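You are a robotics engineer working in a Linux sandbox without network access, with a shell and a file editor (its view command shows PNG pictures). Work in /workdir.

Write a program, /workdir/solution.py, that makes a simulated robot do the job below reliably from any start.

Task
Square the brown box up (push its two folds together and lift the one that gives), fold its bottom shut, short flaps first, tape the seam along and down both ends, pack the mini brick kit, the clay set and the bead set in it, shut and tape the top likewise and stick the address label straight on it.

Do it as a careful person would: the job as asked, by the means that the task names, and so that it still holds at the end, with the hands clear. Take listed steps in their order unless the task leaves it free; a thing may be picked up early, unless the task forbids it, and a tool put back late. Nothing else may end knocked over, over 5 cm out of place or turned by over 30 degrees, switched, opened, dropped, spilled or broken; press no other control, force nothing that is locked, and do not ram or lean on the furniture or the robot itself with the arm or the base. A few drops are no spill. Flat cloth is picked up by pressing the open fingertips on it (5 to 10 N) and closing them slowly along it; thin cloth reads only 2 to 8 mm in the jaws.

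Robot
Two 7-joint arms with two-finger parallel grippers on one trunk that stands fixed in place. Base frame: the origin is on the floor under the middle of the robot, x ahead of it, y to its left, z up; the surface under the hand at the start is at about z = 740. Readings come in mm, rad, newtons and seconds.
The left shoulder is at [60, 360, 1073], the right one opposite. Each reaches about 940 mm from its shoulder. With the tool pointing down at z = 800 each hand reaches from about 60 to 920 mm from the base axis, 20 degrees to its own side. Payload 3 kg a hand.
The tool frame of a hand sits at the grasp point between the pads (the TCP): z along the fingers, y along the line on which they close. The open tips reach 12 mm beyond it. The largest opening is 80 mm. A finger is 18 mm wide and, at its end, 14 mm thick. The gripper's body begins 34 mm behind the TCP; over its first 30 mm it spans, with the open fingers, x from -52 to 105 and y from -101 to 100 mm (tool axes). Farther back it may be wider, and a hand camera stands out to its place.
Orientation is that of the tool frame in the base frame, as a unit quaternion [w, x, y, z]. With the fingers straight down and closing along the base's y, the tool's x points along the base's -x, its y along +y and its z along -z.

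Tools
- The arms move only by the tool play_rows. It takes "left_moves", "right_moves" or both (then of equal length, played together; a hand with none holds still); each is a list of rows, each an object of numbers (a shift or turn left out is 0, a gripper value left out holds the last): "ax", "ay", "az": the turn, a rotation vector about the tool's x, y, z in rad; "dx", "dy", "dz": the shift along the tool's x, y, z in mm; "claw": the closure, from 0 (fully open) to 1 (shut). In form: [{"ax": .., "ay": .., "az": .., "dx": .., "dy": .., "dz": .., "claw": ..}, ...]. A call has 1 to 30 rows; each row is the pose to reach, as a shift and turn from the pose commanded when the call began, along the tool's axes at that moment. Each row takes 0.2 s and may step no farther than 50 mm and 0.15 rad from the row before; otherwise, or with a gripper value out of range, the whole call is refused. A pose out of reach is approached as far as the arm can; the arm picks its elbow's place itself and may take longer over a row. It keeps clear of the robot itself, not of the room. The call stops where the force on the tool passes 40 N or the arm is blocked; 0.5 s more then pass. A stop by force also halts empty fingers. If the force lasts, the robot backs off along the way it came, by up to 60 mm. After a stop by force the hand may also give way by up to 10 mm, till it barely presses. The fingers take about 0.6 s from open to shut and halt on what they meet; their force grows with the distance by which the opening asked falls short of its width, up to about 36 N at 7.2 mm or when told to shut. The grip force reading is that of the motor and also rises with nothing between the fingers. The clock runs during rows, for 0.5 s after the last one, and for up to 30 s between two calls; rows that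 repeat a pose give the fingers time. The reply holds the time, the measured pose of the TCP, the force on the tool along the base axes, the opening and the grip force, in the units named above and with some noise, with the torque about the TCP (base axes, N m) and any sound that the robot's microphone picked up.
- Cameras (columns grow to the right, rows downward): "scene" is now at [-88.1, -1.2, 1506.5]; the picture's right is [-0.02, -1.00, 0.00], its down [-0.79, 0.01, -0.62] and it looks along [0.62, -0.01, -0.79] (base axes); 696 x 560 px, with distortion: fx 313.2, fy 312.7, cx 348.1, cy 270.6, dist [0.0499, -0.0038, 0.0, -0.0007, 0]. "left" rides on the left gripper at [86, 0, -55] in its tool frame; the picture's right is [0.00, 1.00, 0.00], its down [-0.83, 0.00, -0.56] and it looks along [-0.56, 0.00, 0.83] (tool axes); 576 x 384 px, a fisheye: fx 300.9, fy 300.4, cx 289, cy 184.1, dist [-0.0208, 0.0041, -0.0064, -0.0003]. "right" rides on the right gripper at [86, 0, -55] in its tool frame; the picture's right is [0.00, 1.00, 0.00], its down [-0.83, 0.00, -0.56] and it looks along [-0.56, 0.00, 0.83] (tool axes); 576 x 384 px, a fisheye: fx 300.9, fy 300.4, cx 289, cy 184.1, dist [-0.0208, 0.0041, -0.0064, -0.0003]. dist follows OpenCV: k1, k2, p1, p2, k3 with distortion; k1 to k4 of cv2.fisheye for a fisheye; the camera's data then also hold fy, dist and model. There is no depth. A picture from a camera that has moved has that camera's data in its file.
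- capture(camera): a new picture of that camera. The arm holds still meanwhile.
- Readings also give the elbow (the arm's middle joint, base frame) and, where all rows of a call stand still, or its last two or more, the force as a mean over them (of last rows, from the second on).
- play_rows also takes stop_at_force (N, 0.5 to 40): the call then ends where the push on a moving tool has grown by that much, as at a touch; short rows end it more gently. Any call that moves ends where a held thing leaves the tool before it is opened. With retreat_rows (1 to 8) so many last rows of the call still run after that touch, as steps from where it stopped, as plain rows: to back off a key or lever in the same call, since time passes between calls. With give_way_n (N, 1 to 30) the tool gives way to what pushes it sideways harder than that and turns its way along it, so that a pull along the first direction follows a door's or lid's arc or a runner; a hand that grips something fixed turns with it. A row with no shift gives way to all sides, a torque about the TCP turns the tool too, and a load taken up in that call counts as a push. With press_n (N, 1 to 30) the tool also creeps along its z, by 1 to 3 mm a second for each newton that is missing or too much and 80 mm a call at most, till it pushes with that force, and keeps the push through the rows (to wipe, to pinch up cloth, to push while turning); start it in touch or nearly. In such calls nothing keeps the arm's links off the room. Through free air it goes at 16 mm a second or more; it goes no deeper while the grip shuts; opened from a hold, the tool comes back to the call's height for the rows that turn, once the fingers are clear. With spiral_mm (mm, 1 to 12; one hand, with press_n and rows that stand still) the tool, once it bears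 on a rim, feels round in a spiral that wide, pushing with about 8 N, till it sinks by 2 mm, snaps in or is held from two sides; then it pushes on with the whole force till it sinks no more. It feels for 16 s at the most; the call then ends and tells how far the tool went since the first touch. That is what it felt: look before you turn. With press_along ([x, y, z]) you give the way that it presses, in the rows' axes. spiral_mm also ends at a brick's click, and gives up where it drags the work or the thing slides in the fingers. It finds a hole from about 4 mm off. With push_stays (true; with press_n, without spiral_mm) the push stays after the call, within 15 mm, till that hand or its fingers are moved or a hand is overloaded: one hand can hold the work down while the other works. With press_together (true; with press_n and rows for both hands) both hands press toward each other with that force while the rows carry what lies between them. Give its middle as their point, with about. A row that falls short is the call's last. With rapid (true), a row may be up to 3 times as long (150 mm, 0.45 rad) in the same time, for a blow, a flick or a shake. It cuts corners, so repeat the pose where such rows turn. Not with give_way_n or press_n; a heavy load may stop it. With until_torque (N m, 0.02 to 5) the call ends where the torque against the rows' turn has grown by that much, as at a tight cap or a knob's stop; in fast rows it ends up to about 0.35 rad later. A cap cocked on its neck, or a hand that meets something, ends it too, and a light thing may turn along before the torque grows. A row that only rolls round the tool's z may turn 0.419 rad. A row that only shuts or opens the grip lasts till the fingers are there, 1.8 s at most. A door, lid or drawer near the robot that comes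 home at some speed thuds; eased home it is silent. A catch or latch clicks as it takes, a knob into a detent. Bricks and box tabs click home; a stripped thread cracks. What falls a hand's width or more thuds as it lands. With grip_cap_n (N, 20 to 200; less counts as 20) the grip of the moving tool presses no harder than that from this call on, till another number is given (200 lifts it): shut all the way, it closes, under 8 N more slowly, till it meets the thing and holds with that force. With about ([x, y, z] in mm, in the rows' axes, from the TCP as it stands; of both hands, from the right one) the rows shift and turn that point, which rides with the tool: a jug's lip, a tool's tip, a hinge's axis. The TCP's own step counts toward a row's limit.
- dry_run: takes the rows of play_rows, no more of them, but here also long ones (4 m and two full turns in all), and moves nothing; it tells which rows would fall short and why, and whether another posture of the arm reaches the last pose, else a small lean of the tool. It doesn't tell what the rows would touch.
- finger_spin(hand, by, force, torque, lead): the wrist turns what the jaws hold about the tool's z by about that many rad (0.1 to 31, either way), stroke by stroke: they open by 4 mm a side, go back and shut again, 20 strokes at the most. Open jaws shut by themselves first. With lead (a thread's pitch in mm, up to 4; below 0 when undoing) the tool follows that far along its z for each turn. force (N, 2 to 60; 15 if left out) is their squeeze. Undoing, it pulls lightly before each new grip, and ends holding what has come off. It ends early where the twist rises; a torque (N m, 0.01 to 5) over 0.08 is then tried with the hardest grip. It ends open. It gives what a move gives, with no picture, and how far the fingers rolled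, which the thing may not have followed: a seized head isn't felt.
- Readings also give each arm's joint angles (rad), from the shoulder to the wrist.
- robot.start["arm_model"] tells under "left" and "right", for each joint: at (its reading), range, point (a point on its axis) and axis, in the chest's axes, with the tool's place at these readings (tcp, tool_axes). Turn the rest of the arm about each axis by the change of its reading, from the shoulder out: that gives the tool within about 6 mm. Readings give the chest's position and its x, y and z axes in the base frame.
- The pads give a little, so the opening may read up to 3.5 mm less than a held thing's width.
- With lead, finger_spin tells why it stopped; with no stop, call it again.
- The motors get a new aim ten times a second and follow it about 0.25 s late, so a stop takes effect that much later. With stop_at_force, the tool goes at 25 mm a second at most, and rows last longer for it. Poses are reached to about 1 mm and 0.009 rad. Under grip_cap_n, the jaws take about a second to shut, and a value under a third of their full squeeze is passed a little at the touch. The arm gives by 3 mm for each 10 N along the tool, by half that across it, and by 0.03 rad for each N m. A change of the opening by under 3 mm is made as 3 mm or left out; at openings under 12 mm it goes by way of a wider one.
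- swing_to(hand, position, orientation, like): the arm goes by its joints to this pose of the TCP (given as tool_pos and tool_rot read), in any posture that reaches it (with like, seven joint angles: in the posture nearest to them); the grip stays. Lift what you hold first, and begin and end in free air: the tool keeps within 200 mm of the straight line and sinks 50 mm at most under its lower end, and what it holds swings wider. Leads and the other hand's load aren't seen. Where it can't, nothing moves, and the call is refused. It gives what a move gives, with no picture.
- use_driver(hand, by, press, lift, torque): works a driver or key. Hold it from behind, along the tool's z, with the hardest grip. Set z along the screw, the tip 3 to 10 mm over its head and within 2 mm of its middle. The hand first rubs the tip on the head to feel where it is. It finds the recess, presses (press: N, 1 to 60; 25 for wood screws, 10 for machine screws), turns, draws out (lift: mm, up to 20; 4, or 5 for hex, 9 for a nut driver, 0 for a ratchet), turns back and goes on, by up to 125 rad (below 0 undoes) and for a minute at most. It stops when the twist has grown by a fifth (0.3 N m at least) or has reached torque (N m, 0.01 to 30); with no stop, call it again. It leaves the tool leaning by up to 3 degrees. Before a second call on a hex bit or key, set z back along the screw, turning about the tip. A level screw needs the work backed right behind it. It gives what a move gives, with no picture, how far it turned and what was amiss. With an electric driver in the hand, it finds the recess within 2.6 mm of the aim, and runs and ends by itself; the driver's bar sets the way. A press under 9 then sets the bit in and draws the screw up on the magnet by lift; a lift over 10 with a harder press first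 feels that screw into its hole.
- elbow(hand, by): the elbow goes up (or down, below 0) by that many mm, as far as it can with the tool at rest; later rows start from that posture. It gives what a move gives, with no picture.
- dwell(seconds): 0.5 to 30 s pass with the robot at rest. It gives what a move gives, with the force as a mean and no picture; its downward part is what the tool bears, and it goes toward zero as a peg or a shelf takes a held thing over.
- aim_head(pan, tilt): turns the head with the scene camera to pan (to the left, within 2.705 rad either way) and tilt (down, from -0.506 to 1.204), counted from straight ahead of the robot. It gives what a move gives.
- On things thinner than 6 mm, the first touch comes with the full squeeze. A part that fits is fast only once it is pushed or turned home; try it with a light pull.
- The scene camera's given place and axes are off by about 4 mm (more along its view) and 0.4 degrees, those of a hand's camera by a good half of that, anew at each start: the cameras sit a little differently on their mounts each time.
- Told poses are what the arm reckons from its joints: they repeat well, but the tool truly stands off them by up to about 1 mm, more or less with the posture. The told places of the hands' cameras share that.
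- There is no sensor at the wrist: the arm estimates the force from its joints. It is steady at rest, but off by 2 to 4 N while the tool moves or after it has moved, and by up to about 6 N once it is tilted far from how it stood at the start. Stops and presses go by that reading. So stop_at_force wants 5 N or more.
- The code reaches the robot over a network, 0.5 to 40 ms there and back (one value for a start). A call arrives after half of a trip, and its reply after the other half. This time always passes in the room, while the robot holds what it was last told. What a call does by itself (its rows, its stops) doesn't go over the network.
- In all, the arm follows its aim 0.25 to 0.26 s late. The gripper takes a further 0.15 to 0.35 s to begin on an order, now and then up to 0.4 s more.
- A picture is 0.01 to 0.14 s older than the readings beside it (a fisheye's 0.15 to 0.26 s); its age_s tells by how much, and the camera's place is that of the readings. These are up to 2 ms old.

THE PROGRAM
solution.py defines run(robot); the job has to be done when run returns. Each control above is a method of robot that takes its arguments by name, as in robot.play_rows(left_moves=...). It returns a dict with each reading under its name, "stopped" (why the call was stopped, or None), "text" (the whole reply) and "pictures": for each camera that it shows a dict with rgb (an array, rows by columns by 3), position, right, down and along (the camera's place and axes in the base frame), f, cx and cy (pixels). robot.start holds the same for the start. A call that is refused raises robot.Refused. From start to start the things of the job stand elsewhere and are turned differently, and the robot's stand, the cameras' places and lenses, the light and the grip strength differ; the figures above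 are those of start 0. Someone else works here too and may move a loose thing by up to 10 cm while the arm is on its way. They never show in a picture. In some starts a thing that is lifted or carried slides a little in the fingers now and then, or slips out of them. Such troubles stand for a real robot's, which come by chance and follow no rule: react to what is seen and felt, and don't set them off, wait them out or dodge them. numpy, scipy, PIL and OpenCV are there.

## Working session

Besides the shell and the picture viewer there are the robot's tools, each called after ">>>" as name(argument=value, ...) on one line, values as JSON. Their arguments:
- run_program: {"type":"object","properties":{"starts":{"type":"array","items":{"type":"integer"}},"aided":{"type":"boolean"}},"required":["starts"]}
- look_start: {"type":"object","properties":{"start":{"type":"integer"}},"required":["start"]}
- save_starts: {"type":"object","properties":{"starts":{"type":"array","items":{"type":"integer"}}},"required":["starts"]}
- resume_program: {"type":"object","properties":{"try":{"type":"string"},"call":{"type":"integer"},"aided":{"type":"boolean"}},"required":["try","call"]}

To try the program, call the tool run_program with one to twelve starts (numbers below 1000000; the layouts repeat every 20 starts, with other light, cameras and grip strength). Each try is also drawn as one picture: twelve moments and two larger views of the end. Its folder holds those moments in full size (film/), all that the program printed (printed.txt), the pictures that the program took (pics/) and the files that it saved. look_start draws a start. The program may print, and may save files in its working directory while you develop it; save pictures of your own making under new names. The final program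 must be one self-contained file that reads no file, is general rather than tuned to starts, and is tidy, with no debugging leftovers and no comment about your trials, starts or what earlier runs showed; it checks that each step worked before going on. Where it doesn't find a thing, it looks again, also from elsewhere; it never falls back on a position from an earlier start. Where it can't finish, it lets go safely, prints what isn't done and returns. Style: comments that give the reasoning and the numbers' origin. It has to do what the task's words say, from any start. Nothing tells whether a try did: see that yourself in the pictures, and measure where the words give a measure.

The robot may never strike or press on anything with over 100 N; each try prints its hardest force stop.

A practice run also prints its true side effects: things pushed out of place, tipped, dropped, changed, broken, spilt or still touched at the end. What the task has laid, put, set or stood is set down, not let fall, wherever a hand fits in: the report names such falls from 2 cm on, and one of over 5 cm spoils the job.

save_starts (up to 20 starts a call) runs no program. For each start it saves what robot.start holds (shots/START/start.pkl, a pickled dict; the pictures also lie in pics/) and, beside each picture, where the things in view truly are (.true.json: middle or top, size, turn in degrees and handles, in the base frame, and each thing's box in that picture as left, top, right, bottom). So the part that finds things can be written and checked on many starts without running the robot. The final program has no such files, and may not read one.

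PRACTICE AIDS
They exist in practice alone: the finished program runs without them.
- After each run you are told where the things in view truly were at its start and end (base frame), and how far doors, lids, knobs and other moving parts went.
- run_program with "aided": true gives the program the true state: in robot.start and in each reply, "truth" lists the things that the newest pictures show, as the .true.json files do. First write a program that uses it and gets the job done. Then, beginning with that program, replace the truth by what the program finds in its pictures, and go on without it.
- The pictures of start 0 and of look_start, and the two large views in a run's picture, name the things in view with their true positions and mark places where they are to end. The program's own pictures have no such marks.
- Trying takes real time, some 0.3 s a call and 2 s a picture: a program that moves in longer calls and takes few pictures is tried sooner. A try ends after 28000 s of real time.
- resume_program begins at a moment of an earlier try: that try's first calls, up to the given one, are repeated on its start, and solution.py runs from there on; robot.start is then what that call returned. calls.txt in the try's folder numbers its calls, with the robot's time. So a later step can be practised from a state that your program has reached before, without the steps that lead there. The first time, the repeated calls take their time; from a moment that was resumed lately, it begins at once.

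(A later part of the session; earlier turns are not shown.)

```bash
cd /workdir; cat src/5_*
```

```text
# ---------------------------------------------------------------------------------- the paths
# Each function gives poses, most of them for both hands as {hand: [pose, ...]}.  The planner checks
# the very poses that are played later.
TOE, HEEL = vec(-9, 0, 12), vec(9, 0, 12)  # the fingertips' edges away from the camera and on its side
SIDES = {"left": 1, "right": -1}           # the left hand takes the box's +u end and its near side
HOME = {"left": (vec(490, 120, 1120), lean(X, -20)), "right": (vec(500, -440, 1120), lean(X, -20))}


def both(poses):
    """From a list of {hand: pose} to {hand: list of poses}."""
    return {hand: [pose[hand] for pose in poses] for hand in poses[0]}


def alone(hand, path):
    """Paths for one hand at work and the other 300 mm or more to its side."""
    other = HANDS[1 - HANDS.index(hand)]
    outward = SIDES[other] * Y
    crowding = max((p - HOME[other][0]) @ outward for p, _ in path) + 300
    return {hand: path, other: [shifted(HOME[other], outward * max(crowding, 0))] * len(path)}


def vantage(place, hand):
    """A hand beside a place, from where its camera looks down on it."""
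    x = min(place[0] + 55, 540)
    return vec(x, place[1] + SIDES[hand] * 240, 1130), lean(X, (place[0] + 55 - x) / 6 - 20)


def folds(place, angle=FLAT_ANGLE, squeeze=0.0, height=0.0):
    """Fingers at the two folds of the flat box at `place`, as it opens to a parallelogram of `angle`.

    A push on a board's outer corner holds the box shut, one on the crease opens it.  So the left
    fingers lean forward and put their edge on the crease, 3.5 mm over the table, and the right ones
    lean back, off the lower corner.  The right fold rises straight up and the left one is pushed under
    it, so that the hands and the box keep to the patch of table that the flat box covered.  Meanwhile
    it is held just off the table, on which it would wedge.  From 80 degrees on, the left wall leans on that
    gripper's body instead of its fingers, so that the box is past upright (about 103 degrees) at `angle` 90.
    """
    u = heading(place[2])
    height += np.interp(angle, (7, 14, 45, 80), (0, 4, 4, 0))
    left = vec(place[0], place[1], TABLE + height) + u * (FLAT_LONG - min(170 * (1 - cosd(angle)), 130) - squeeze / 2)
    tip = float(np.interp(angle, (35, 70), (8, 28)))  # keeps the gripper's body off the rising wall
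    back, below = (float(np.interp(angle, (10, 45, 90), values)) for values in ((10, 0, 0), (7, 7, 12)))
    span = 240 + 170 * cosd(angle) + 2 * BOARD * sind(angle) + 10 * sind(back) - squeeze
    return {"left": put(left + Z * (0.7 + 18 * sind(tip)), lean(-u, tip), TOE),
            "right": put(left - u * span + Z * (BOARD + 170 * sind(angle) - below), lean(u, -back), TOE)}


def on_flat(place, height):
    """Both hands' fingertips over the flat box's walls, to slide it by."""
    u = heading(place[2])
    return {hand: put(vec(place[0], place[1], TABLE + 10 + height) + s * u * 110, lean(-s * u), 12 * Z)
            for hand, s in SIDES.items()}


def opened(place):
    """Where `folds` leaves the box."""
    centre = vec(place[0], place[1], 0) + heading(place[2]) * (FLAT_LONG - 130 - HALF_LONG)
    return Box((centre[0], centre[1], place[2]), 90)


def overfold(box, sunk=0.0):
    """The right hand's body rides on the top wall and shears the lying box over to 135 degrees.

    It begins `sunk` mm lower than the top of the square box, as the walls already lean.
    """
    foot = vec(box.place[0], box.place[1], TABLE) - box.u * (HALF_LONG - BOARD)
    heights = np.interp(range(0, 41, 5), (0, 25, 40), (139 - sunk, 135, 126))
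    return [(foot + box.u * (2.5 * tip - 13) + Z * up, lean(box.u, -tip)) for tip, up in zip(range(0, 41, 5), heights)]


def stepping_back(pose, box):
    """The left hand's way out from under the leaning box."""
    return [shifted(pose, box.u * 30 + Z * 15), shifted(pose, box.u * 110 + Z * 270)]


def squaring(place):
    """The hands' whole way from over the flat box till its creases are set."""
    paths = both([folds(place, squeeze=-16, height=height) for height in (110, 0)]
                 + [folds(place, angle) for angle in range(15, 91, 15)])
    shear, away = overfold(opened(place)), stepping_back(paths["left"][-1], opened(place))
    return {"left": paths["left"] + away + away[-1:] * len(shear), "right": paths["right"] + shear[:1] * 2 + shear}


class Carry:
    """The box between the fingertips of both hands, on its way from one place and tilt to another.

    The hands lean in by 43 degrees, the least that keeps their bodies off the end walls, and roll with
    the box about its long axis.  `spot` is the point of the end wall that they hold (across, along the
    tube): as high as it can be at both ends of the way, which keeps the hands above the other things.
    """

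    SPOTS = {(90, 180): (-35, -15), (180, 90): (-35, -15), (90, 0): (-45, 26)}
    CLAW = 0.62
    LIFT = TABLE + 255  # turning, the flaps' corners sweep a circle of 163 mm, which has to pass over the feeder

    def __init__(self, box, goal, roll):
        self.box, self.goal, self.roll = box, goal, roll
        self.spot = self.SPOTS[box.tilt, goal.tilt]

    def hands(self, share, gap, rise=0.0, height=None):
        """Both hands when that share of the way is done, `gap` off the walls."""
        centre = self.box.centre + (self.goal.centre - self.box.centre) * share
        centre[2] = (centre[2] if height is None else height) + rise
        u = heading(self.box.place[2] + (self.goal.place[2] - self.box.place[2]) * share)
        tilt = (self.goal.tilt - self.box.tilt) * share
        point = centre + turn(u, self.box.tilt + tilt) @ (np.cross(u, Z) * self.spot[0] + Z * self.spot[1])
        return {hand: put(point + s * u * (HALF_LONG + gap), turn(u, self.roll + tilt) @ lean(-s * u, 43), TOE)
                for hand, s in SIDES.items()}

    def arrive(self):
        return [self.hands(0, 45, 110), self.hands(0, 16, 25), self.hands(0, 8)]

    def travel(self, gap):
        return [self.hands(share, gap, height=self.LIFT) for share in np.linspace(0, 1, 7)] + [self.hands(1, gap, 12)]

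    def leave(self):
        return [self.hands(1, 12), self.hands(1, 18, 25), self.hands(1, 45, 110)]

    def whole(self):
        return both(self.arrive() + self.travel(0) + self.leave())


def pinch_flap(box, hand, end, height=0.0):
    """A hand astride the upper edge of its own long flap of the upright box, the camera toward one end."""
    return (box.centre - SIDES[hand] * box.v * (HALF_WIDE - BOARD / 2) + Z * (LONG_HINGE + FLAP - 10 + height),
            lean(end * box.u))


def on_flap(angle, radius, thickness=BOARD / 2):
    """(inward, up) from a flap's crease to a point on its outer face, when it is folded in by `angle`."""
    return radius * sind(angle) - thickness * cosd(angle), radius * cosd(angle) + thickness * sind(angle)


def short_flaps(box, track):
    """Open hands, upright, whose inner fingers follow a track (inward, up) from the short flaps' creases."""
    crease = box.centre + Z * SHORT_HINGE
    return [{hand: put(crease + s * box.u * (HALF_LONG - BOARD / 2 - inward) + Z * up, lean(box.v), vec(0, -s * 54, 12))
             for hand, s in SIDES.items()} for inward, up in track]


def far_flap(box, track):
    """The right hand, whose fingertips follow a track (inward, up) from the far long flap's crease.

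    It leans away more and more, which leaves the left hand room to come down on the seam.
    """
    crease = box.centre + Z * LONG_HINGE + box.v * (HALF_WIDE - BOARD / 2) - box.u * 55
    return [put(crease - box.v * inward + Z * up, lean(-box.v, np.interp(inward, (-30, 30), (30, 42))), TOE)
            for inward, up in track]


# Fingertips go round with a flap instead of sliding on it: rubber on card grips too well to slide under load.
SHORT_TRACK = [(-20, 125), (-9, 55), (8, 54), (22, 46), (33, 30), (37, 12), (37, 0), (35, -12)]
DEEP_TRACK = [(33, -24), (30, -30), (26, -33), (22, -35)]  # on to 170 degrees: a crease gives back 42 % of its fold
LONG_TRACK = [(-45, 115), (-9, 58), (10, 56), (28, 45), (42, 25), (46, 9)]
# A splayed flap is taken from below: the fingertips come in so low that they miss its edge, then rise under it.
SCOOP_TRACK = [(-110, 110), (-102, -24), (-73, -24)] + [on_flap(angle, radius) for angle, radius in (
    (-92, 73), (-74, 73), (-56, 73), (-38, 72), (-20, 68), (-2, 62))] + LONG_TRACK[2:]


def splay(box):
    """Both hands bend the long flaps outward from inside, and then rise off them.

    They begin leaning, which keeps the wrists apart, and end upright, which keeps the cameras off the flaps.
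    """
    track = [(-60, 170, 16), (14, 115, 16), (10, 48, 16)]
    track += [(*on_flap(-angle, 46, -2), max(0, 16 - angle / 3)) for angle in (10, 30, 50, 70, 90, 110, 130, 145)]
    crease = box.centre + Z * LONG_HINGE
    return [{hand: put(crease - s * box.v * (HALF_WIDE - BOARD / 2 - inward) + Z * up, lean(s * box.v, tip), HEEL)
             for hand, s in SIDES.items()} for inward, up, tip in track + [(-34, -24, 0), (-40, -5, 0), (-40, 60, 0)]]


def over_short_flaps(box, height):
    """The open left hand with a finger on the end of each short flap, leaning away from the far side."""
    return put(box.centre + Z * (SHORT_HINGE + height) - box.v * 42, lean(box.v, 20), TOE)


def near_flap(box, angle, press=0.0):
    """The open left hand with one finger on the near long flap and one past its edge, as the flap stands at `angle`.

    When the flap is down, the second finger lies on the far flap, so one hand holds both.  The hand
    leans to the near side by 38 degrees, under the right arm that will reach across for the taping.
    """
    crease = box.centre + Z * (LONG_HINGE - press) - box.v * (HALF_WIDE - BOARD / 2) - box.u * 52
    across, normal = box.v * sind(angle) + Z * cosd(angle), Z * sind(angle) - box.v * cosd(angle)
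    y = box.u * cosd(20) + across * sind(20)
    z = lean(box.v * cosd(20) - box.u * sind(20), 38)[:, 2]
    z = unit(z - y * (y @ z))
    x = np.cross(y, z)
    radius = np.interp(angle, (-108, -30, 0, 45, 90), (96, 86, 80, 84, 93))  # the first finger stays 12 mm inside the edge
    return put(crease + across * radius + normal * (BOARD / 2 + 9 * abs(x @ normal)), np.column_stack([x, y, z]), 12 * Z)


def near_way(box):
    """The left hand's way to the near flap, standing or splayed, and round with it till it is nearly down."""
    if not box.splayed:
        poses = [near_flap(box, angle) for angle in (-8, 12, 34, 52, 52, 64, 75, 85)]
        return [shifted(poses[0], Z * 50 - box.v * 25)] + poses
    poses = [near_flap(box, angle) for angle in (-108, *range(-90, 76, 15), 85)]
    return [shifted(poses[0], Z * 135 - box.v * 35), shifted(poses[0], -box.v * 30)] + poses


def long_flaps(box):
    """The right hand folds the far flap and holds it while the left one brings the near flap down.

    The empty box would slide away from one hand, so standing flaps are begun together.  Splayed ones
    take turns, and the left hand holds the short flaps down till the far one lies on them.
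    """
    right, left = far_flap(box, LONG_TRACK), near_way(box)
    if box.splayed:
        right = far_flap(box, SCOOP_TRACK[:1] + SCOOP_TRACK)
        left = [over_short_flaps(box, height) for height in [55] + [0] * len(SCOOP_TRACK) + [110]] + left
    return {"left": left, "right": right + right[-1:] * (len(left) - len(right))}


def beside_seam(box, height):
    """The left hand on the near flap, clear of the 60 mm wide gun that runs along the seam."""
    return put(box.top - box.v * 58 + box.u * 10 + Z * height, lean(box.v, 45), HEEL)


# The gun's weight can turn it in the fingers till its handle lies under the camera, 18.5 degrees from
# square.  So it is taken with the hand already leaning that way.
GUN_GRASP = (GUN_GRIP, lean(X, 17.5))
LEG = 49  # the tape goes this far down each end: nearly half-way, where the other side's tape ends


def gun_pose(box, along, up, pitch):
    """The hand that holds the gun with its roller's axis `along` the seam (from the middle) and `up` from the top.

    The gun runs from the +u end to the -u end.  `pitch` is the angle between its handle and that way.
    """
    x, y = box.u * cosd(pitch) - Z * sind(pitch), box.u * sind(pitch) + Z * cosd(pitch)
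    R = np.column_stack([x, y, np.cross(x, y)])
    return box.top - box.u * along + Z * up + R @ (GUN_GRASP[0] - GUN_ROLLER), R @ GUN_GRASP[1]


def grasp_at(place, grasp):
    """A pose given in a thing's axes, when that thing lies at `place`."""
    R = turn(Z, place[2])
    return vec(place[0], place[1], TABLE) + R @ grasp[0], R @ grasp[1]


def set_grasps(thing):
    """A set is held across its middle by its top 11 mm, with the camera toward one end or the other."""
    return [(Z * (thing.shape[0][:, 2].max() + 1), lean(end * X)) for end in (1, -1)]


def into_box(box, name, end, height):
    """The hand that holds a set `height` over the place where it lets go.

    The gripper's body is wider than the box, so the two big sets are lowered till it meets the rim.
    They go side by side, with the hand rolled by 7 degrees so that the body's inner end dips into the
    box.  The small one goes across on top, between the ends of the short flaps, with the body inside.
    """
    if name == "bead set":
        return vec(*box.place[:2], TABLE + 82 + height), lean(end * box.v)
    side = -1 if name == "brick kit" else 1
    return box.top + box.v * side * 28 + Z * (height - 42), turn(box.u, -7 * side) @ lean(end * box.u)


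def taping(box, gun, lead=()):
    """Both hands till the tape is cut, roughly.

    The left one follows `lead` and holds the flaps; the right one fetches the gun from its place and runs
    it up the first end, along the seam and down the other end, while the left one makes way.
    """
    take = grasp_at(gun, GUN_GRASP)
    run = [gun_pose(box, *stop) for stop in (
        (-185, 110, 90), (-165, -LEG, 92), (-135, -LEG, 92), (-135, 0, 90), (-96, 12, 68), (-96, 12, 68), (123, 12, 40),
        (135, -10, 25), (135, -LEG, 25), (145, -LEG, 55), (180, 80, 55))]
    right = [raised(take, 1100)] * (len(lead) + 1) + [take, raised(take, run[0][0][2])] + run
    return {"left": [*lead] + [near_flap(box, 90)] * 8 + [beside_seam(box, 0)] * 6, "right": right}


def shutting(box, gun):
    """The left arm folds and holds the flaps in one posture; the right one has one for the flap and one for the gun."""
    flaps = long_flaps(box)
    return [taping(box, gun, flaps["left"]), flaps]


PINCH = 16  # mm of the label that go between the pads, of the 24 that stand out from the feeder


def edge_on(tip, toward, pitch, side):
    """A hand with one finger over the other, its tip at `tip`, that points `pitch` below a level direction."""
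    z, x = toward * cosd(pitch) - Z * sind(pitch), side * np.cross(Z, toward)
    return put(tip, np.column_stack([x, np.cross(z, x), z]), 12 * Z)


def peeling(place, side):
    """The hand's way to the label's free end, and off the feeder with it.

    It points 42 degrees down, which keeps its body off the table.  The fingertips come in from behind, rise as
    the label's end tips into the pads' plane (there they shut), and peel it up and toward its far end.
    """
    out = heading(place[2])
    tip = vec(place[0], place[1], TABLE + FEEDER_HEIGHT) + out * (LABEL_LENGTH / 2 - PINCH)
    return [edge_on(tip + out * back + Z * up, -out, 42, side) for back, up in (
        (40, 60), (40, 0), (0, 0), (-5, 17), (-10, 31), (-17, 48), (-25, 72), (-28, 120), (-28, 215))]


def label_middle(box):
    """The leaflet shows the label along the seam, in the middle of one flap."""
    return box.top - box.v * 43


def laying(box, hand, side):
    """The label hangs from the fingers till its far end touches, and is laid back from there.

    After the eighth pose the fingers open and slip off its end.  At 55 degrees the gripper's body just
    passes the box's end.
    """
    back = SIDES[hand] * box.u
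    return [edge_on(label_middle(box) + back * along + Z * up, -back, 55, side) for along, up in (
        (-20, 140), (-20, 100), (-18, 90), (-6, 82), (6, 70), (16, 56), (24, 42), (30, 27),
        (38, 23), (48, 22), (65, 24), (75, 60))]


def on_label(box, end, along, height):
    """Upright fingers, side by side across the label."""
    return put(label_middle(box) + box.u * along + Z * height, lean(end * box.u), 12 * Z)
```

```bash
cd /workdir; cat src/6_* src/7_*
```

```text
# ---------------------------------------------------------------------------------- the robot
class Stopped(Trouble):
    """The robot ended a move early."""


class Rig:
    """The robot, commanded in poses of the base frame."""

    TRAVEL = 1130  # hands cross the table and change posture this high, 110 mm over the standing box

    def __init__(self, robot):
        self.robot, self.reply = robot, robot.start
        self.arms = {hand: Arm(robot.start, hand) for hand in HANDS}
        self.aim = {hand: self.pose(hand) for hand in HANDS}
        self.first = {hand: self.joints(hand)[0] for hand in HANDS}
        self.casts = {}   # each camera's picture of the table's grey
        self.shifts = {}  # corrections to the cameras' told places
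        self.sounds = ""

    def call(self, control, **arguments):
        self.reply = getattr(self.robot, control)(**arguments)
        self.sounds += "".join(line for line in self.reply["text"].splitlines() if line.startswith("heard"))
        return self.reply

    def pose(self, hand):
        w, x, y, z = self.reply[hand + "_tool_rot"]
        return np.array(self.reply[hand + "_tool_pos"]), Rotation.from_quat([x, y, z, w]).as_matrix()

    def joints(self, hand):
        return np.array([self.reply[hand + "_joint angles"]])

    def force(self, hand):
        return np.array(self.reply[hand + "_ft_force"])

    def torque(self, hand):
        return np.array(self.reply[hand + "_wrist_torque"])

    def opening(self, hand):
        return self.reply[hand + "_grip_width"]

    def rows(self, hand, poses, claw=None):
        """Poses as the robot takes them: shifts and turns from the hand's aim."""
        origin, axes = self.aim[hand]
        return [dict(zip(("dx", "dy", "dz", "ax", "ay", "az", "claw"),
                         map(float, [*axes.T @ (p - origin), *rotvec(axes.T @ R), *[claw] * (claw is not None)])))
                for p, R in poses]

    def move(self, paths, pace=45, claw=None, **options):
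        """Plays {hand: [pose, ...]} at no more than `pace` mm a row (0.2 s).  `claw` may differ by hand."""
        claws = claw if isinstance(claw, dict) else dict.fromkeys(HANDS, claw)
        steps = subdivide({hand: [self.aim[hand], *path] for hand, path in paths.items()}, pace, 0.14)
        for first in range(1, max(map(len, steps.values())), 30):
            batch = {hand: poses[first:first + 30] for hand, poses in steps.items()}
            reply = self.call("play_rows", **{hand + "_moves": self.rows(hand, poses, claws[hand])
                                              for hand, poses in batch.items()}, **options)
            self.aim.update({hand: poses[-1] for hand, poses in batch.items()})
            if reply["stopped"] or "out of reach" in reply["text"]:
                self.aim.update({hand: self.pose(hand) for hand in (HANDS if reply["stopped"] else batch)})
                raise Stopped(reply["stopped"] or "a pose was out of reach")

    def go(self, poses, pace=45, claw=None):
        self.move({hand: [pose] for hand, pose in poses.items()}, pace, claw)

    def grip(self, hand, claw, force=200):
        self.move({hand: [self.aim[hand]] * 2}, claw=claw, grip_cap_n=force)

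    def feel(self, poses, push, goal, depths):
        """Goes to poses(depth), depth by depth, till push() has grown by `goal`.  Gives that depth, or None."""
        before = push()
        for depth in depths:
            self.go(poses(depth))
            if push() - before >= goal:
                return depth
        return None

    # ------------------------------------------------------------------------------ postures
    def overhead(self, hand, pose, height=TRAVEL):
        """A pose raised to the travelling height, and drawn in where the arm could not reach it there."""
        position, R = raised(pose, height)
        reach = position - R[:, 2] * 250 - self.arms[hand].points[1]  # from the shoulder to the wrist, 740 mm at the most
        spare = math.sqrt(max(720 ** 2 - reach[2] ** 2, 0)) / norm(reach[:2])
        return position + vec(*reach[:2], 0) * min(spare - 1, 0), R

    def scores(self, paths, entering, staying):
        """The ease of playing paths side by side, for each left posture with each right one; and those postures.

        A hand that is `entering` comes to its path from above, as it stands (None) or after a swing.  One
        that is `staying` goes on from where it is.  Any other is free to choose its posture later.
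        """
        steps = subdivide({hand: [self.aim[hand] if hand in staying else self.overhead(hand, path[0]), *path]
                           for hand, path in paths.items()}, 40, 0.14)
        lead = subdivide({hand: [self.aim[hand], steps[hand][0]] for hand in entering}, 40, 0.14)
        count, waiting = max(map(len, steps.values())), max(map(len, lead.values()), default=0)
        eases, postures, hopeful, balls = {}, {}, {}, {}
        for hand, arm in self.arms.items():
            now = self.joints(hand)
            ease, starts, trail = vec(0.5), [None], np.tile(now, (count, 1, 1))
            if hand in staying:
                ease, trail = arm.follow(now, steps[hand])
                ease = vec(0.5) if entering else ease  # it has no choice, so it is only in the other's way
            elif hand in entering:
                lead_ease, way = arm.follow(now, lead[hand])
                starts = np.vstack([way[-1], arm.postures(steps[hand][0])])
                ease, trail = arm.follow(starts, steps[hand])
                ease[0] = min(ease[0], lead_ease[0])
                # A swing takes time and is less foreseeable, so it has to be clearly better.
                ease[1:] -= np.clip(ease[1:], 0, 0.5) * (0.4 + 0.03 * np.abs(starts[1:] - now).sum(1))
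                starts = [None, *starts[1:]]
            elif hand in paths:
                starts = np.vstack([now, arm.postures(steps[hand][0])])
                ease, trail = arm.follow(starts, steps[hand])
            trail = np.concatenate([np.tile(now, (waiting, len(ease), 1)), trail])
            if hand in entering:
                trail[:waiting, 0] = way[:, 0]
            hopeful[hand] = ease > min(ease.max(), 0) - 0.05
            centres, radii = arm.balls(trail[::2, hopeful[hand]].reshape(-1, 7))
            eases[hand], postures[hand] = ease, starts
            balls[hand] = centres.reshape(-1, hopeful[hand].sum(), len(radii), 3), radii
        score = np.minimum.outer(eases["left"], eases["right"])
        if entering or staying or len(paths) == 2:
            room = np.full(score.shape, -9.0)  # the robot stops by itself where these balls come within 30 mm
            room[np.ix_(hopeful["left"], hopeful["right"])] = (gaps(balls["left"], balls["right"]) - 30) / 100
            score = np.minimum(score, room)
        return score + 1e-3 * np.add.outer(eases["left"], eases["right"]), postures

    def choices(self, paths, entering=(), staying=()):
        """Ways to play paths, the best first: (ease, {hand: posture to swing to beforehand, or None}).

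        `paths` may be a list of such, which the left hand plays from one posture while the right one changes its own.
        """
        first, *others = paths if isinstance(paths, list) else [paths]
        score, postures = self.scores(first, entering, staying)
        for other in others:
            score = np.minimum(score, self.scores(other, entering, staying)[0].max(1, keepdims=True))
        order = np.dstack(np.unravel_index(np.argsort(-score, axis=None), score.shape))[0]
        return [(score[i, j], {"left": postures["left"][i], "right": postures["right"][j]}) for i, j in order]

    def swing(self, hand, pose, posture):
        x, y, z, w = map(float, Rotation.from_matrix(pose[1]).as_quat())
        reply = self.call("swing_to", hand=hand, position=pose[0].tolist(), orientation=[w, x, y, z],
                          like=posture.tolist())
        self.aim[hand] = self.pose(hand) if reply["stopped"] else pose
        if reply["stopped"]:
            raise Stopped(reply["stopped"])

    def jams(self, paths):
        """The hands whose arms the robot itself foresees getting stuck on these paths, which the model here can miss."""
        for shift, swing in ((45, 0.15), (70, 0.22), (100, 0.3), (180, 0.6), (400, 1.2)):
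            steps = subdivide({hand: [self.aim[hand], *path] for hand, path in paths.items()}, shift, swing)
            if max(map(len, steps.values())) <= 31:
                break
        text = self.robot.dry_run(**{hand + "_moves": self.rows(hand, poses[1:31]) for hand, poses in steps.items()})["text"]
        if len(paths) == 2 and "meet the other arm" in text:
            return HANDS
        return [hand for hand in paths if re.search(hand + r" hand would fall short[^\n]*at its end", text)]

    def enter(self, paths, claw=None, hands=HANDS, staying=()):
        """Brings the hands over the starts of their paths, in postures from which these can be played."""
        ahead = paths[0] if isinstance(paths, list) else paths
        above = {hand: self.overhead(hand, ahead[hand][0]) for hand in hands if hand in ahead}
        self.rise(above)
        refused, jamming = [], []

        def untried(postures):
            """No swing that was refused, and not the same postures as when the arms would have jammed."""
            def alike(hand, q):
                return np.abs((self.joints(hand) if postures[hand] is None else postures[hand]) - q).max() < 0.3

            return not (any(postures[hand] is not None and alike(hand, q) for hand, q in refused)
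                        or any(all(alike(hand, q) for hand, q in stuck.items()) for stuck in jamming))

        for attempt in range(9):
            ease, postures = next((option for option in self.choices(paths, above, staying) if untried(option[1])), (-1, {}))
            try:
                if attempt == 0 and ease < 0 or attempt == 4:
                    self.untangle(above)
                    refused = []
                elif ease > -0.15:
                    swings = [hand for hand in above if postures[hand] is not None]
                    if len(swings) < len(above):
                        self.go({hand: pose for hand, pose in above.items() if hand not in swings}, claw=claw)
                    for hand in swings:
                        refused.append((hand, postures[hand]))
                        self.swing(hand, above[hand], postures[hand])
                        refused.pop()
                    if swings and claw is not None:
                        self.go(above, claw=claw)
                    stuck = {hand: self.joints(hand) for hand in self.jams({hand: ahead[hand] for hand in (*above, *staying)})
                             if hand in above}
                    if not stuck or len(jamming) > 2:
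                        return
                    jamming.append(stuck)
            except (Stopped, self.robot.Refused):
                continue
        if not jamming:
            raise Trouble("the arms find no posture for the next step")

    def rise(self, hands):
        """Lifts the hands to the travelling height; less where the arms would jam, but clear of the standing box."""
        if all(self.aim[hand][0][2] > self.TRAVEL - 1 for hand in hands):
            return
        for height in (self.TRAVEL, 1080, 1040, 1000):
            paths = {hand: [raised(self.aim[hand], 950), self.overhead(hand, self.aim[hand], height)] for hand in hands}
            if self.choices(paths, staying=hands)[0][0] > 0:
                break
        try:
            self.move(paths)
        except Stopped:
            if min(self.aim[hand][0][2] for hand in hands) < 980:
                raise

    def untangle(self, hands):
        """Takes the hands out to their own sides, with the elbows up as the robot started.

        The robot refuses a swing for which it finds no way; from another place it mostly finds one.
        """
        self.rise(hands)
        for hand in hands:
            side = vec(470, SIDES[hand] * 330 - 100, self.TRAVEL)
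            for via in (side, side + (90, 0, 60), side + (0, SIDES[hand] * 150, 120), None):
                try:
                    self.swing(hand, (side, lean(X)), self.first[hand])
                    break
                except (Stopped, self.robot.Refused):
                    if via is not None:
                        with contextlib.suppress(Stopped):
                            self.go({hand: (via, self.aim[hand][1])})

    # ------------------------------------------------------------------------------ cameras
    def look(self, *cameras):
        """New views.  The robot's own parts are masked out of them."""
        views = []
        for camera in cameras:
            picture = self.robot.capture(camera=camera)["pictures"][camera]
            balls = [(vec(60, y, 780), 110) for y in (360, -360)]  # the arms' feet
            for hand, arm in self.arms.items():
                if hand != camera:
                    centres, radii = arm.balls(self.joints(hand))
                    balls += zip(centres[0], radii + 14)
                (tcp, R), half = self.pose(hand), self.opening(hand) / 2
                balls += [(tcp + R @ (0, side * (half + y), z), radius) for side in (1, -1)
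                          for y, z, radius in ((7, 4, 17), (13, -12, 19), (17, -27, 21))]
                balls += [(tcp + R @ (0, y, -63), 40) for y in range(-90, 91, 20)]
            views.append(View(picture, balls, self.casts.get(camera), self.shifts.get(camera, 0.0)))
            self.casts.setdefault(camera, views[-1].grey)
        return views


# ---------------------------------------------------------------------------------- the plan
def sweep(paths, opening=60):
    """The points that the hands pass through on {hand: [pose, ...]}, as far as they are low enough to meet anything."""
    points = np.vstack([swept(path, hand_points(opening)) for path in paths.values()])
    return points[points[:, 2] < TABLE + 285]


class Planner:
    """Chooses where on the table each stage is done, by the room there and by what the arms can do."""

    ROOM = 5      # the least distance planned from anything; the cameras err by 2 to 3 mm
    EASY = 0.12   # rad from the joints' limits that is good enough

    def __init__(self, rig, edge, gun, fixed, loose):
        self.rig, self.edge, self.gun, self.fixed, self.loose = rig, edge, gun, fixed, loose

    def inside(self, point):
        """How far a point lies in from the table's near edge."""
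        return (vec(point[0], point[1], TABLE) - self.edge[0]) @ self.edge[1]

    def ease(self, *stages):
        """The ease of the hardest of these paths; the rest are not played once one is hopeless."""
        worst = 0.5
        for paths in stages:
            worst = min(worst, self.rig.choices(paths)[0][0])
            if worst < 0:
                break
        return worst

    def pick(self, options, points, stages):
        """The first option that has room and is easy, else the easiest.  Those with sets in the way come later."""
        fixed, loose = Obstacles(self.fixed), Obstacles(self.loose)

        def roomy():
            later = []
            for rank, option in enumerate(options):
                while later and later[0][0] < rank - 40:
                    yield later.pop(0)[1]
                swept_points = points(option)
                if swept_points[:, 2].min() > TABLE - 3 and fixed.room(swept_points) > self.ROOM:
                    if loose.room(swept_points) > self.ROOM:
                        yield option
                    else:
                        later.append((rank, option))
            yield from (option for _, option in later)

        best = (0.0, None)
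        for tried, option in enumerate(itertools.islice(roomy(), 90)):
            best = max(best, (self.ease(*stages(option)), option), key=lambda pair: pair[0])
            if best[0] >= (self.EASY if tried < 14 else self.EASY / 2):
                break
        if best[1] is None:
            raise Trouble("there is no place on the table where the arms can do the next step")
        return best[1]

    @staticmethod
    def slide_points(place, goal):
        return np.vstack([edge_points(placed([FLAT], place + (goal - place) * share)) for share in (0.3, 0.6, 1)])

    @staticmethod
    def flat_points(place):
        box = opened(place)
        return np.vstack([sweep(squaring(place), 48), edge_points(placed([FLAT], place)),
                          sweep(both(Carry(box, box.moved(box.place, 180), -20).arrive()), 30)])

    def flat_place(self, place):
        """Where the box can be squared: where it lies, or the shortest slide away."""
        shifts = sorted(itertools.product(range(-75, 76, 15), range(-90, 91, 15), range(-32, 33, 8)),
                        key=lambda s: math.hypot(s[0], s[1], 3 * s[2]))
        fixed = Obstacles(self.fixed)
        places = (place + shift for shift in shifts if not any(shift)
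                  or self.inside(place + shift) > 110 and fixed.room(self.slide_points(place, place + shift)) > 3)
        return self.pick(places, self.flat_points, lambda place: [squaring(place)])

    def work_stages(self, box):
        """The hands' paths for shutting and taping a box where it stands."""
        box = box.with_flaps(0, -87 * (box.tilt == 0))
        return [shutting(box, self.gun.place), both(short_flaps(box, SHORT_TRACK))] + [both(splay(box))] * box.splayed

    def work_points(self, box):
        (tape, flaps), *others = self.work_stages(box)
        splayed = box.with_flaps(0, -87 * (box.tilt == 0)).parts()
        return np.vstack([sweep({"left": tape["left"], "right": tape["right"][-11:]}), *map(sweep, [flaps, *others]),
                          edge_points(splayed[:1] + splayed[5:])])

    @staticmethod
    def carry_points(carry):
        goal = edge_points(carry.goal.parts())
        return np.vstack([sweep(carry.whole(), 30), goal[goal[:, 2] > TABLE]])

    def places(self, best, xs, ys, yaws):
        """Places on a grid, the nearest to `best` first; the box's seam has to be well over the table."""
        grid = [vec(*place) for place in itertools.product(xs, ys, yaws) if self.inside(place) > 88]
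        return sorted(grid, key=lambda place: norm((place - best) * (1, 0.5, 4)))

    def work_places(self):
        """The right arm gets its wrist round the gun only near the robot, with the box turned toward it."""
        return self.places((430, -180, 68), range(400, 501, 10), range(-300, -59, 30), (54, 61, 68, 75))

    def to_bottom_work(self, box):
        """The carry that stands the lying box on its top flaps, where its bottom can be shut and taped."""
        def points(carry):
            return np.vstack([self.carry_points(carry), self.work_points(carry.goal), sweep(both(back(carry).arrive()), 30)])

        def back(carry):
            return Carry(carry.goal, carry.goal.moved(carry.goal.place, 90), 65)

        return self.pick((Carry(box, box.moved(place, 180), roll) for place in self.work_places() for roll in (-25, -10)), points,
                         lambda carry: [both(back(carry).arrive()), carry.whole(), *self.work_stages(carry.goal)])

    def to_side(self, box):
        """The carry that lays it down again, squarely before the robot, where the next grip is easy."""
        def onward(carry):
            return Carry(carry.goal, carry.goal.moved(carry.goal.place, 0), 65)

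        places = self.places((490, -170, 90), range(380, 581, 20), range(-320, -59, 20), (80, 90, 100, 110))
        return self.pick((Carry(box, box.moved(place, 90), 65) for place in places if self.inside(place) > 115),
                         lambda carry: np.vstack([self.carry_points(carry), self.carry_points(onward(carry))]),
                         lambda carry: [carry.whole(), onward(carry).whole()])

    def to_upright(self, box):
        places = [box.place] + self.places(box.place, range(380, 581, 20), range(-320, -59, 20), (80, 90, 100, 110))
        return self.pick((Carry(box, box.moved(place, 0), roll) for place in places for roll in (65, 75)),
                         self.carry_points, lambda carry: [carry.whole()])

    def top_work(self, box):
        """Where the upright box can be packed, shut and taped."""
        return self.pick((box.moved(place) for place in self.work_places()), self.work_points, self.work_stages)

    def aside(self, thing, points):
        """The nearest place for a set that is clear of the points, with room for the fingers beside it."""
        others = Obstacles([other for other in self.fixed + self.loose if other is not thing])
        leftmost = max(other.place[1] for other in self.fixed + self.loose) + 40  # the table is known to reach so far
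        spare = Thing(thing.name, thing.colour, thing.shape)
        for shift in sorted(itertools.product(range(-240, 241, 20), range(-240, 241, 20), (0, -30, 30, -60, 60, 90)), key=norm):
            spare.place = thing.place + shift
            block = edge_points(placed(thing.shape, spare.place), 15)
            if min(map(self.inside, block)) > 0 and spare.place[1] < leftmost and others.room(block) > 12 \
                    and Obstacles([spare]).room(points) > 18 \
                    and any(others.room(swept([grasp_at(spare.place, grasp)], hand_points(76))) > 5 for grasp in set_grasps(thing)):
                return spare.place
        raise Trouble(f"there is no room to set the {thing.name} aside")
```

```bash
cd /workdir; sed -n 1,345p src/8_*
```

```text
# ---------------------------------------------------------------------------------- the job
GIVE = 0.62  # mm by which the two hands together give way to each newton between them


class Job:
    """The steps of the task.  Each looks again before it touches, and checks what it has done."""

    def __init__(self, robot):
        self.rig = Rig(robot)
        self.flat = FlatBox()
        self.sets = [set_of(name) for name in SETS]  # those that are not packed yet
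        self.gun = Thing("tape gun", "red", GUN_RED, GUN_BODY)
        self.label, self.leaflet = Label(), Leaflet()
        self.box = self.edge = None
        self.gun_home = None  # where the gun belongs, while it is away from there
        self.unloaded = {}  # each hand's force reading in free air
        self.held = {}      # for a hand that holds something: the pose in which it took that off the table

    @property
    def fixed(self):
        return [thing for thing in (self.gun, self.label, self.leaflet) if thing.place is not None]

    @property
    def plan(self):
        return Planner(self.rig, self.edge, self.gun, self.fixed, self.sets)

    # ------------------------------------------------------------------------------ looking
    def home(self, *hands, shift=(0, 0, 0)):
        self.rig.enter({hand: [shifted(HOME[hand], shift)] for hand in hands or HANDS}, claw=0)

    def search(self, things):
        """Looks for the things from above, and from other places till they are all found.  Gives the last views."""
        for shift in ((0, 0, 0), (-90, 70, 40), (90, -70, 40), (60, 130, 0), (-60, -130, 0)):
            self.home(shift=shift)
            views = self.rig.look("scene", *HANDS)
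            things = [thing for thing in things if not thing.find(views)]
            if not set(things) - {self.leaflet}:
                return views
        raise Trouble(f"the {things[0].name} was not found")

    def survey(self):
        """Finds everything.  The far scene camera errs by up to 20 mm, so it is first made to agree with the hands'."""
        self.rig.call("aim_head", pan=-0.25, tilt=0.95)
        scene, *near = self.search([self.flat])
        places = [self.flat.place for views in ([scene], near) if self.flat.find(views)]
        if len(places) == 2:
            self.rig.shifts["scene"] = self.rig.shifts.get("scene", 0.0) + (places[1] - places[0]) * (1, 1, 0)
        self.edge = table_edge(self.search([self.flat, *self.sets, self.gun, self.label, self.leaflet])[0])

    def still_there(self, thing, *cameras):
        """Looks from close by.  Tells whether the thing is near enough to where it was for the hands to go on."""
        before = thing.place
        if not thing.find(self.rig.look(*cameras)):
            self.search([thing])
            return False
        return apart(thing.place, before) < 18

    def astride(self, thing, hand):
        """Whether the open fingers have come down on either side of a thing, and it was not moved at the last moment."""
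        before = thing.place
        thing.find(self.rig.look(hand))
        moved, thing.place = apart(thing.place, before), before
        return moved < 18 and self.rig.force(hand)[2] < 9

    def see_box(self, before=None, loose=5.0):
        """Measures the box from above, with a hand's camera on either side of it.  `before` is what to expect."""
        before = before or self.box
        for shift in ((0, 0, 0), (-60, 50, 50), (60, -50, 50)):
            self.rig.enter({hand: [shifted(vantage(before.place, hand), shift)] for hand in HANDS}, claw=0)
            views = self.rig.look("scene", *HANDS)
            box, match = before.refit(views, loose=loose)
            for dx, dy in sorted(itertools.product(range(-100, 101, 50), repeat=2), key=norm)[1:]:
                if match > 0.6:
                    break
                box, match = max((box, match), before.moved(before.place + (dx, dy, 0)).refit(views, 30, loose),
                                 key=lambda pair: pair[1])
            if match > 0.5:
                self.box = box
                return
        raise Trouble("the box does not stand as it should")

    def box_stayed(self):
        """A look from where the hands are.  That sees too little to measure by, but shows if the box was moved."""
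        box, match = self.box.refit(self.rig.look("scene", *HANDS), 15)
        return match > 0.4 and apart(box.place, self.box.place) < 14

    # ------------------------------------------------------------------------------ the sets
    def take(self, thing, onward):
        """Picks a set up with the hand that can also follow onward(grasp).  Gives the hand and its grasp."""
        width = SETS[thing.name][2]
        for _ in range(5):
            others = Obstacles([other for other in self.sets + self.fixed if other is not thing])
            options = []
            for hand, grasp in itertools.product(HANDS, set_grasps(thing)):
                pose = grasp_at(thing.place, grasp)
                path = [pose, raised(pose, 1010), *onward(grasp)]
                paths = alone(hand, path + [self.rig.overhead(hand, path[-1])])
                room = others.room(swept([pose], hand_points(width + 14)))
                options.append((min(self.plan.ease(paths), 0.3) + min(room - 4, 0) / 10, hand, grasp, paths))
            _, hand, grasp, paths = max(options, key=lambda option: option[0])
            self.rig.enter(paths, claw=0)
            self.rig.go({hand: shifted(grasp_at(thing.place, grasp), Z * 75)})
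            if not self.still_there(thing, "scene", hand):
                continue
            pose = grasp_at(thing.place, grasp)
            with contextlib.suppress(Stopped):
                self.rig.go({hand: shifted(pose, Z * 25)}, claw=1 - (width + 14) / 80)
                self.rig.go({hand: pose}, 10)
                if self.astride(thing, hand):
                    self.rig.grip(hand, 1, 20)  # the full grip can crush a card carton
                    self.rig.go({hand: shifted(pose, Z * 30)}, 10)
                    if abs(self.rig.opening(hand) - width) < 6:
                        self.held[hand] = pose
                        return hand, grasp
                    if self.rig.opening(hand) > 8:
                        self.rig.go({hand: pose}, 10)
                        self.let_go(hand, 14)
            self.rig.go({hand: shifted(pose, Z * 75)})
            self.search([thing])
        raise Trouble(f"the {thing.name} could not be picked up")

    def let_go(self, hand, room):
        """Opens the fingers by `room` mm."""
        self.rig.grip(hand, max(0, 1 - (self.rig.opening(hand) + room) / 80))
        self.held.pop(hand, None)

    def check_grip(self, hand, thing):
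        """Fingers that have lost their load shut all the way."""
        if self.rig.opening(hand) < 8:
            del self.held[hand]
            raise Trouble(f"the {thing.name} slipped out of the fingers")

    def set_down(self, hand, pose, room, over):
        """Carries what a hand holds at the height `over`, and lets go when the table bears it."""
        rig = self.rig
        way = [raised(rig.aim[hand], over), raised(pose, max(over, rig.aim[hand][0][2])), shifted(pose, Z * 15)]
        if rig.choices({hand: way}, staying=[hand])[0][0] < 0.03:
            way = [raised(pose, over), way[-1]]
            rig.enter({hand: way})
        rig.move({hand: way}, 35)
        rig.feel(lambda height: {hand: shifted(pose, Z * height)}, lambda: rig.force(hand)[2], 5, np.arange(6, -5, -2.0))
        self.let_go(hand, room)
        rig.go({hand: shifted(pose, Z * 100)}, 30)

    def make_room(self, points):
        """Sets aside the sets that lie among the points."""
        for thing in self.sets:
            if Obstacles([thing]).room(points) < Planner.ROOM:
                place = self.plan.aside(thing, np.vstack([points, self.box_points()]))
                hand, grasp = self.take(thing, lambda grasp: [grasp_at(place, grasp)])
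                self.set_down(hand, grasp_at(place, grasp), 14, 875)
                thing.place = place

    def box_points(self):
        return edge_points(self.box.parts() if self.box else placed(self.flat.shape, self.flat.place), 20)

    def splay(self):
        rig = self.rig
        self.approach(lambda: both(splay(self.box)), 0.5)
        poses = splay(self.box)
        rig.move(both(poses[:3]), 25)
        rig.move(both(poses[3:]), 7)
        self.box = self.box.with_flaps(0, -87)

    def pack_set(self):
        rig, thing = self.rig, self.sets[0]
        self.see_box()

        def lowered(grasp, height):
            """The hand over the box, turned whichever way round is nearer to how it picks the set up."""
            return min((into_box(self.box, thing.name, end, height) for end in (1, -1)),
                       key=lambda pose: round(-pose[1][:, 0] @ grasp_at(thing.place, grasp)[1][:, 0], 1))

        hand, grasp = self.take(thing, lambda grasp: [lowered(grasp, 190), lowered(grasp, 0)])

        def over(height):
            return {hand: lowered(grasp, height)}

        try:
            rig.move({hand: [raised(rig.aim[hand], 1010), raised(over(0)[hand], 1010)]}, 35)
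            rig.go(over(75), 25)
            self.check_grip(hand, thing)
            rig.go(over(12), 15)
            rig.feel(over, lambda: rig.force(hand)[2], 5, np.arange(9, -7, -2.0))
            self.let_go(hand, 9)
        except Trouble:  # a set that slips out over the box may well have fallen into its place
            rig.call("dwell", seconds=1)
            if rig.opening(hand) > 8:
                raise
            self.held.pop(hand, None)
            rig.move({hand: [raised(rig.aim[hand], 1010), raised(over(0)[hand], 1010)]})
        rig.go(over(110), 25)
        if not self.box.holds(thing, rig.look(hand)):
            raise Trouble(f"the {thing.name} is not seen in the box")
        self.sets.remove(thing)

    # ------------------------------------------------------------------------------ squaring
    def slide(self, goal):
        """Slides the flat box under the fingertips of both hands."""
        rig, place = self.rig, self.flat.place
        rig.enter(both([on_flat(place, 100), on_flat(place, 0), on_flat(goal, 0)]), claw=0.2)
        rig.go(on_flat(place, 100))
        if not self.still_there(self.flat, "scene", *HANDS):
            return
        place = self.flat.place
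        rig.go(on_flat(place, 12), 30)
        height = rig.feel(lambda height: on_flat(place, height), lambda: min(rig.force(hand)[2] for hand in HANDS),
                          7, np.arange(6, -9, -1.5))
        if height is not None:
            rig.move(both([on_flat(place + (goal - place) * share, height) for share in (0.25, 0.5, 0.75, 1)]), 8)
            self.flat.place = goal
        rig.go(on_flat(self.flat.place, 100), 25)
        self.still_there(self.flat, "scene", *HANDS)

    def reach_folds(self):
        """Brings the hands over the two folds, after making room for them."""
        for _ in range(6):
            place = self.plan.flat_place(self.flat.place)
            self.make_room(np.vstack([Planner.flat_points(place), Planner.slide_points(self.flat.place, place)]))
            if norm(place - self.flat.place) > 1:
                self.slide(place)
                continue
            self.rig.enter(squaring(place), claw=0.4)
            self.rig.go(folds(place, squeeze=-16, height=100))
            if self.still_there(self.flat, "scene", *HANDS):
                return
        raise Trouble("there is no room to square the box")

    def squeeze(self, u):
        """The force with which the hands press toward each other."""
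        return (self.rig.force("left") - self.rig.force("right")) @ u / 2

    def open_up(self):
        """Pushes the folds together and lifts the right one, till the box stands open."""
        rig, place = self.rig, self.flat.place
        u, level = heading(place[2]), 0.0

        def hands(angle, overlap, height=0.0):
            return folds(place, angle, overlap, level + height)

        # The crease is only 3.5 mm over the table, so the table's own height is felt first.
        rig.move(both([hands(FLAT_ANGLE, -20, height) for height in (25, 6)]), 25)
        rig.feel(lambda height: {"left": hands(FLAT_ANGLE, -20, height)["left"]}, lambda: rig.force("left")[2], 5,
                 np.arange(2.5, -6, -1.5))
        level = rig.pose("left")[0][2] + 0.8 - hands(FLAT_ANGLE, -20)["left"][0][2]
        for force in (24, 30, 33):
            rig.go(hands(FLAT_ANGLE, -16), 3)
            free = self.squeeze(u)
            overlap = rig.feel(lambda overlap: hands(FLAT_ANGLE, overlap), lambda: self.squeeze(u), 8, np.arange(-2, 21, 3.0))
            if overlap is None:
                raise Trouble("the hands did not meet the box's folds")
            touch = overlap - GIVE * (self.squeeze(u) - free)
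            rig.go(hands(7, touch + GIVE * 10), 6)
            rig.go(hands(7, touch + GIVE * force), 4)  # the walls part at 13 to 24 N
            rig.move(both([hands(14, touch + GIVE * 17), hands(21, touch + GIVE * 10)]), 7)
            # A box that has only tilted is 6 mm longer than one that has opened, which adds 10 N.
            if self.squeeze(u) - free < 15:
                break
            rig.move(both([hands(7, touch + 3), hands(FLAT_ANGLE, touch + 3, 2)]), 8)
        else:
            raise Trouble("the box's folds did not give")
        rig.move(both([hands(angle, touch + np.interp(angle, (21, 45), (6, 1.5))) for angle in range(25, 91, 5)]), 10)

    def set_creases(self):
        """Shears the box well past square, so that its creases spring back to square and no farther."""
        rig, box = self.rig, opened(self.flat.place)
        rig.go({"right": overfold(box, -8)[0]}, 8)
        sunk = rig.feel(lambda sunk: {"right": overfold(box, sunk)[0]}, lambda: rig.force("right")[2], 8, np.arange(-4, 19, 2.0))
        rig.move({"left": stepping_back(rig.aim["left"], box)}, 35)
        rig.move({"right": overfold(box, sunk or 0)}, 7)
        rig.call("dwell", seconds=6)
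        way = overfold(box)
        rig.move({"right": way[::-1]}, 9)
        rig.move({"right": [shifted(way[0], Z * 10 - box.u * 12), shifted(way[0], Z * 130 - box.u * 30)]}, 25)
        self.see_box(box)

    # ------------------------------------------------------------------------------ turning the box
    def approach(self, paths, claw, prepare=tuple):
        """Brings the hands to the start of paths(), and again if the box is then seen to have been moved.

        prepare() may put hands over that start beforehand, in postures of its choice; it gives their names.
        """
        for last in (False, True):
            planned = paths()
            self.make_room(sweep(planned))
            staying = prepare()
            self.rig.enter(planned, claw, [hand for hand in HANDS if hand not in staying], staying)
            self.rig.go({hand: path[0] for hand, path in planned.items()})
            if last or self.box_stayed():
                return
            self.see_box()

    def carry(self, planned):
        """Takes the box by its end walls and sets it down as planned."""
        rig = self.rig

        def way():
            return Carry(self.box, planned.goal, planned.roll)

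        self.make_room(Planner.carry_points(planned))
        self.approach(lambda: way().whole(), Carry.CLAW)
        carry = way()
        rig.move(both(carry.arrive()), 25)
        gap = rig.feel(lambda gap: carry.hands(0, gap), lambda: self.squeeze(carry.box.u), 8, np.arange(4, -12, -1.5))
        if gap is None:
            raise Trouble("the hands did not meet the box's ends")
        rig.go(carry.hands(0, gap, height=carry.LIFT), 20)
        rig.move(both(carry.travel(gap)), 25)
        rise = rig.feel(lambda rise: carry.hands(1, gap, rise), lambda: sum(rig.force(hand)[2] for hand in HANDS), 6,
                        np.arange(6, -9, -2.0))
        rise = (rise or 0) + 1
        rig.move(both([carry.hands(1, 3, rise), carry.hands(1, 12, rise)]), 4)
        rig.move(both(carry.leave()[1:]), 30)
        self.box = self.box.moved(carry.goal.place, carry.goal.tilt)
        self.see_box()

    def turn_bottom_up(self):
        self.carry(self.plan.to_bottom_work(self.box))

    def lay_down(self):
        self.carry(self.plan.to_side(self.box))

    def stand_up(self):
        self.carry(self.plan.to_upright(self.box))

    def bring_near(self):
        """Draws the upright box to its work place by one flap."""
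        rig, goal = self.rig, self.plan.top_work(self.box)

        def way(hand, end):
            boxes = [self.box.moved(self.box.place + (goal.place - self.box.place) * share) for share in np.linspace(0, 1, 5)]
            return alone(hand, [pinch_flap(self.box, hand, end, 70)] + [pinch_flap(box, hand, end) for box in boxes])

        hand, end = max(itertools.product(HANDS, (1, -1)), key=lambda grip: self.plan.ease(way(*grip)))
        self.make_room(self.plan.work_points(goal))
        self.approach(lambda: way(hand, end), 0.3)
        path = way(hand, end)[hand]
        rig.move({hand: path[:2]}, 20)
        rig.grip(hand, 1)
        rig.move({hand: path[2:]}, 10)
        rig.grip(hand, 0.5)
        rig.go({hand: shifted(path[-1], Z * 70)}, 25)
        self.box = self.box.moved(goal.place)
        self.see_box()
```

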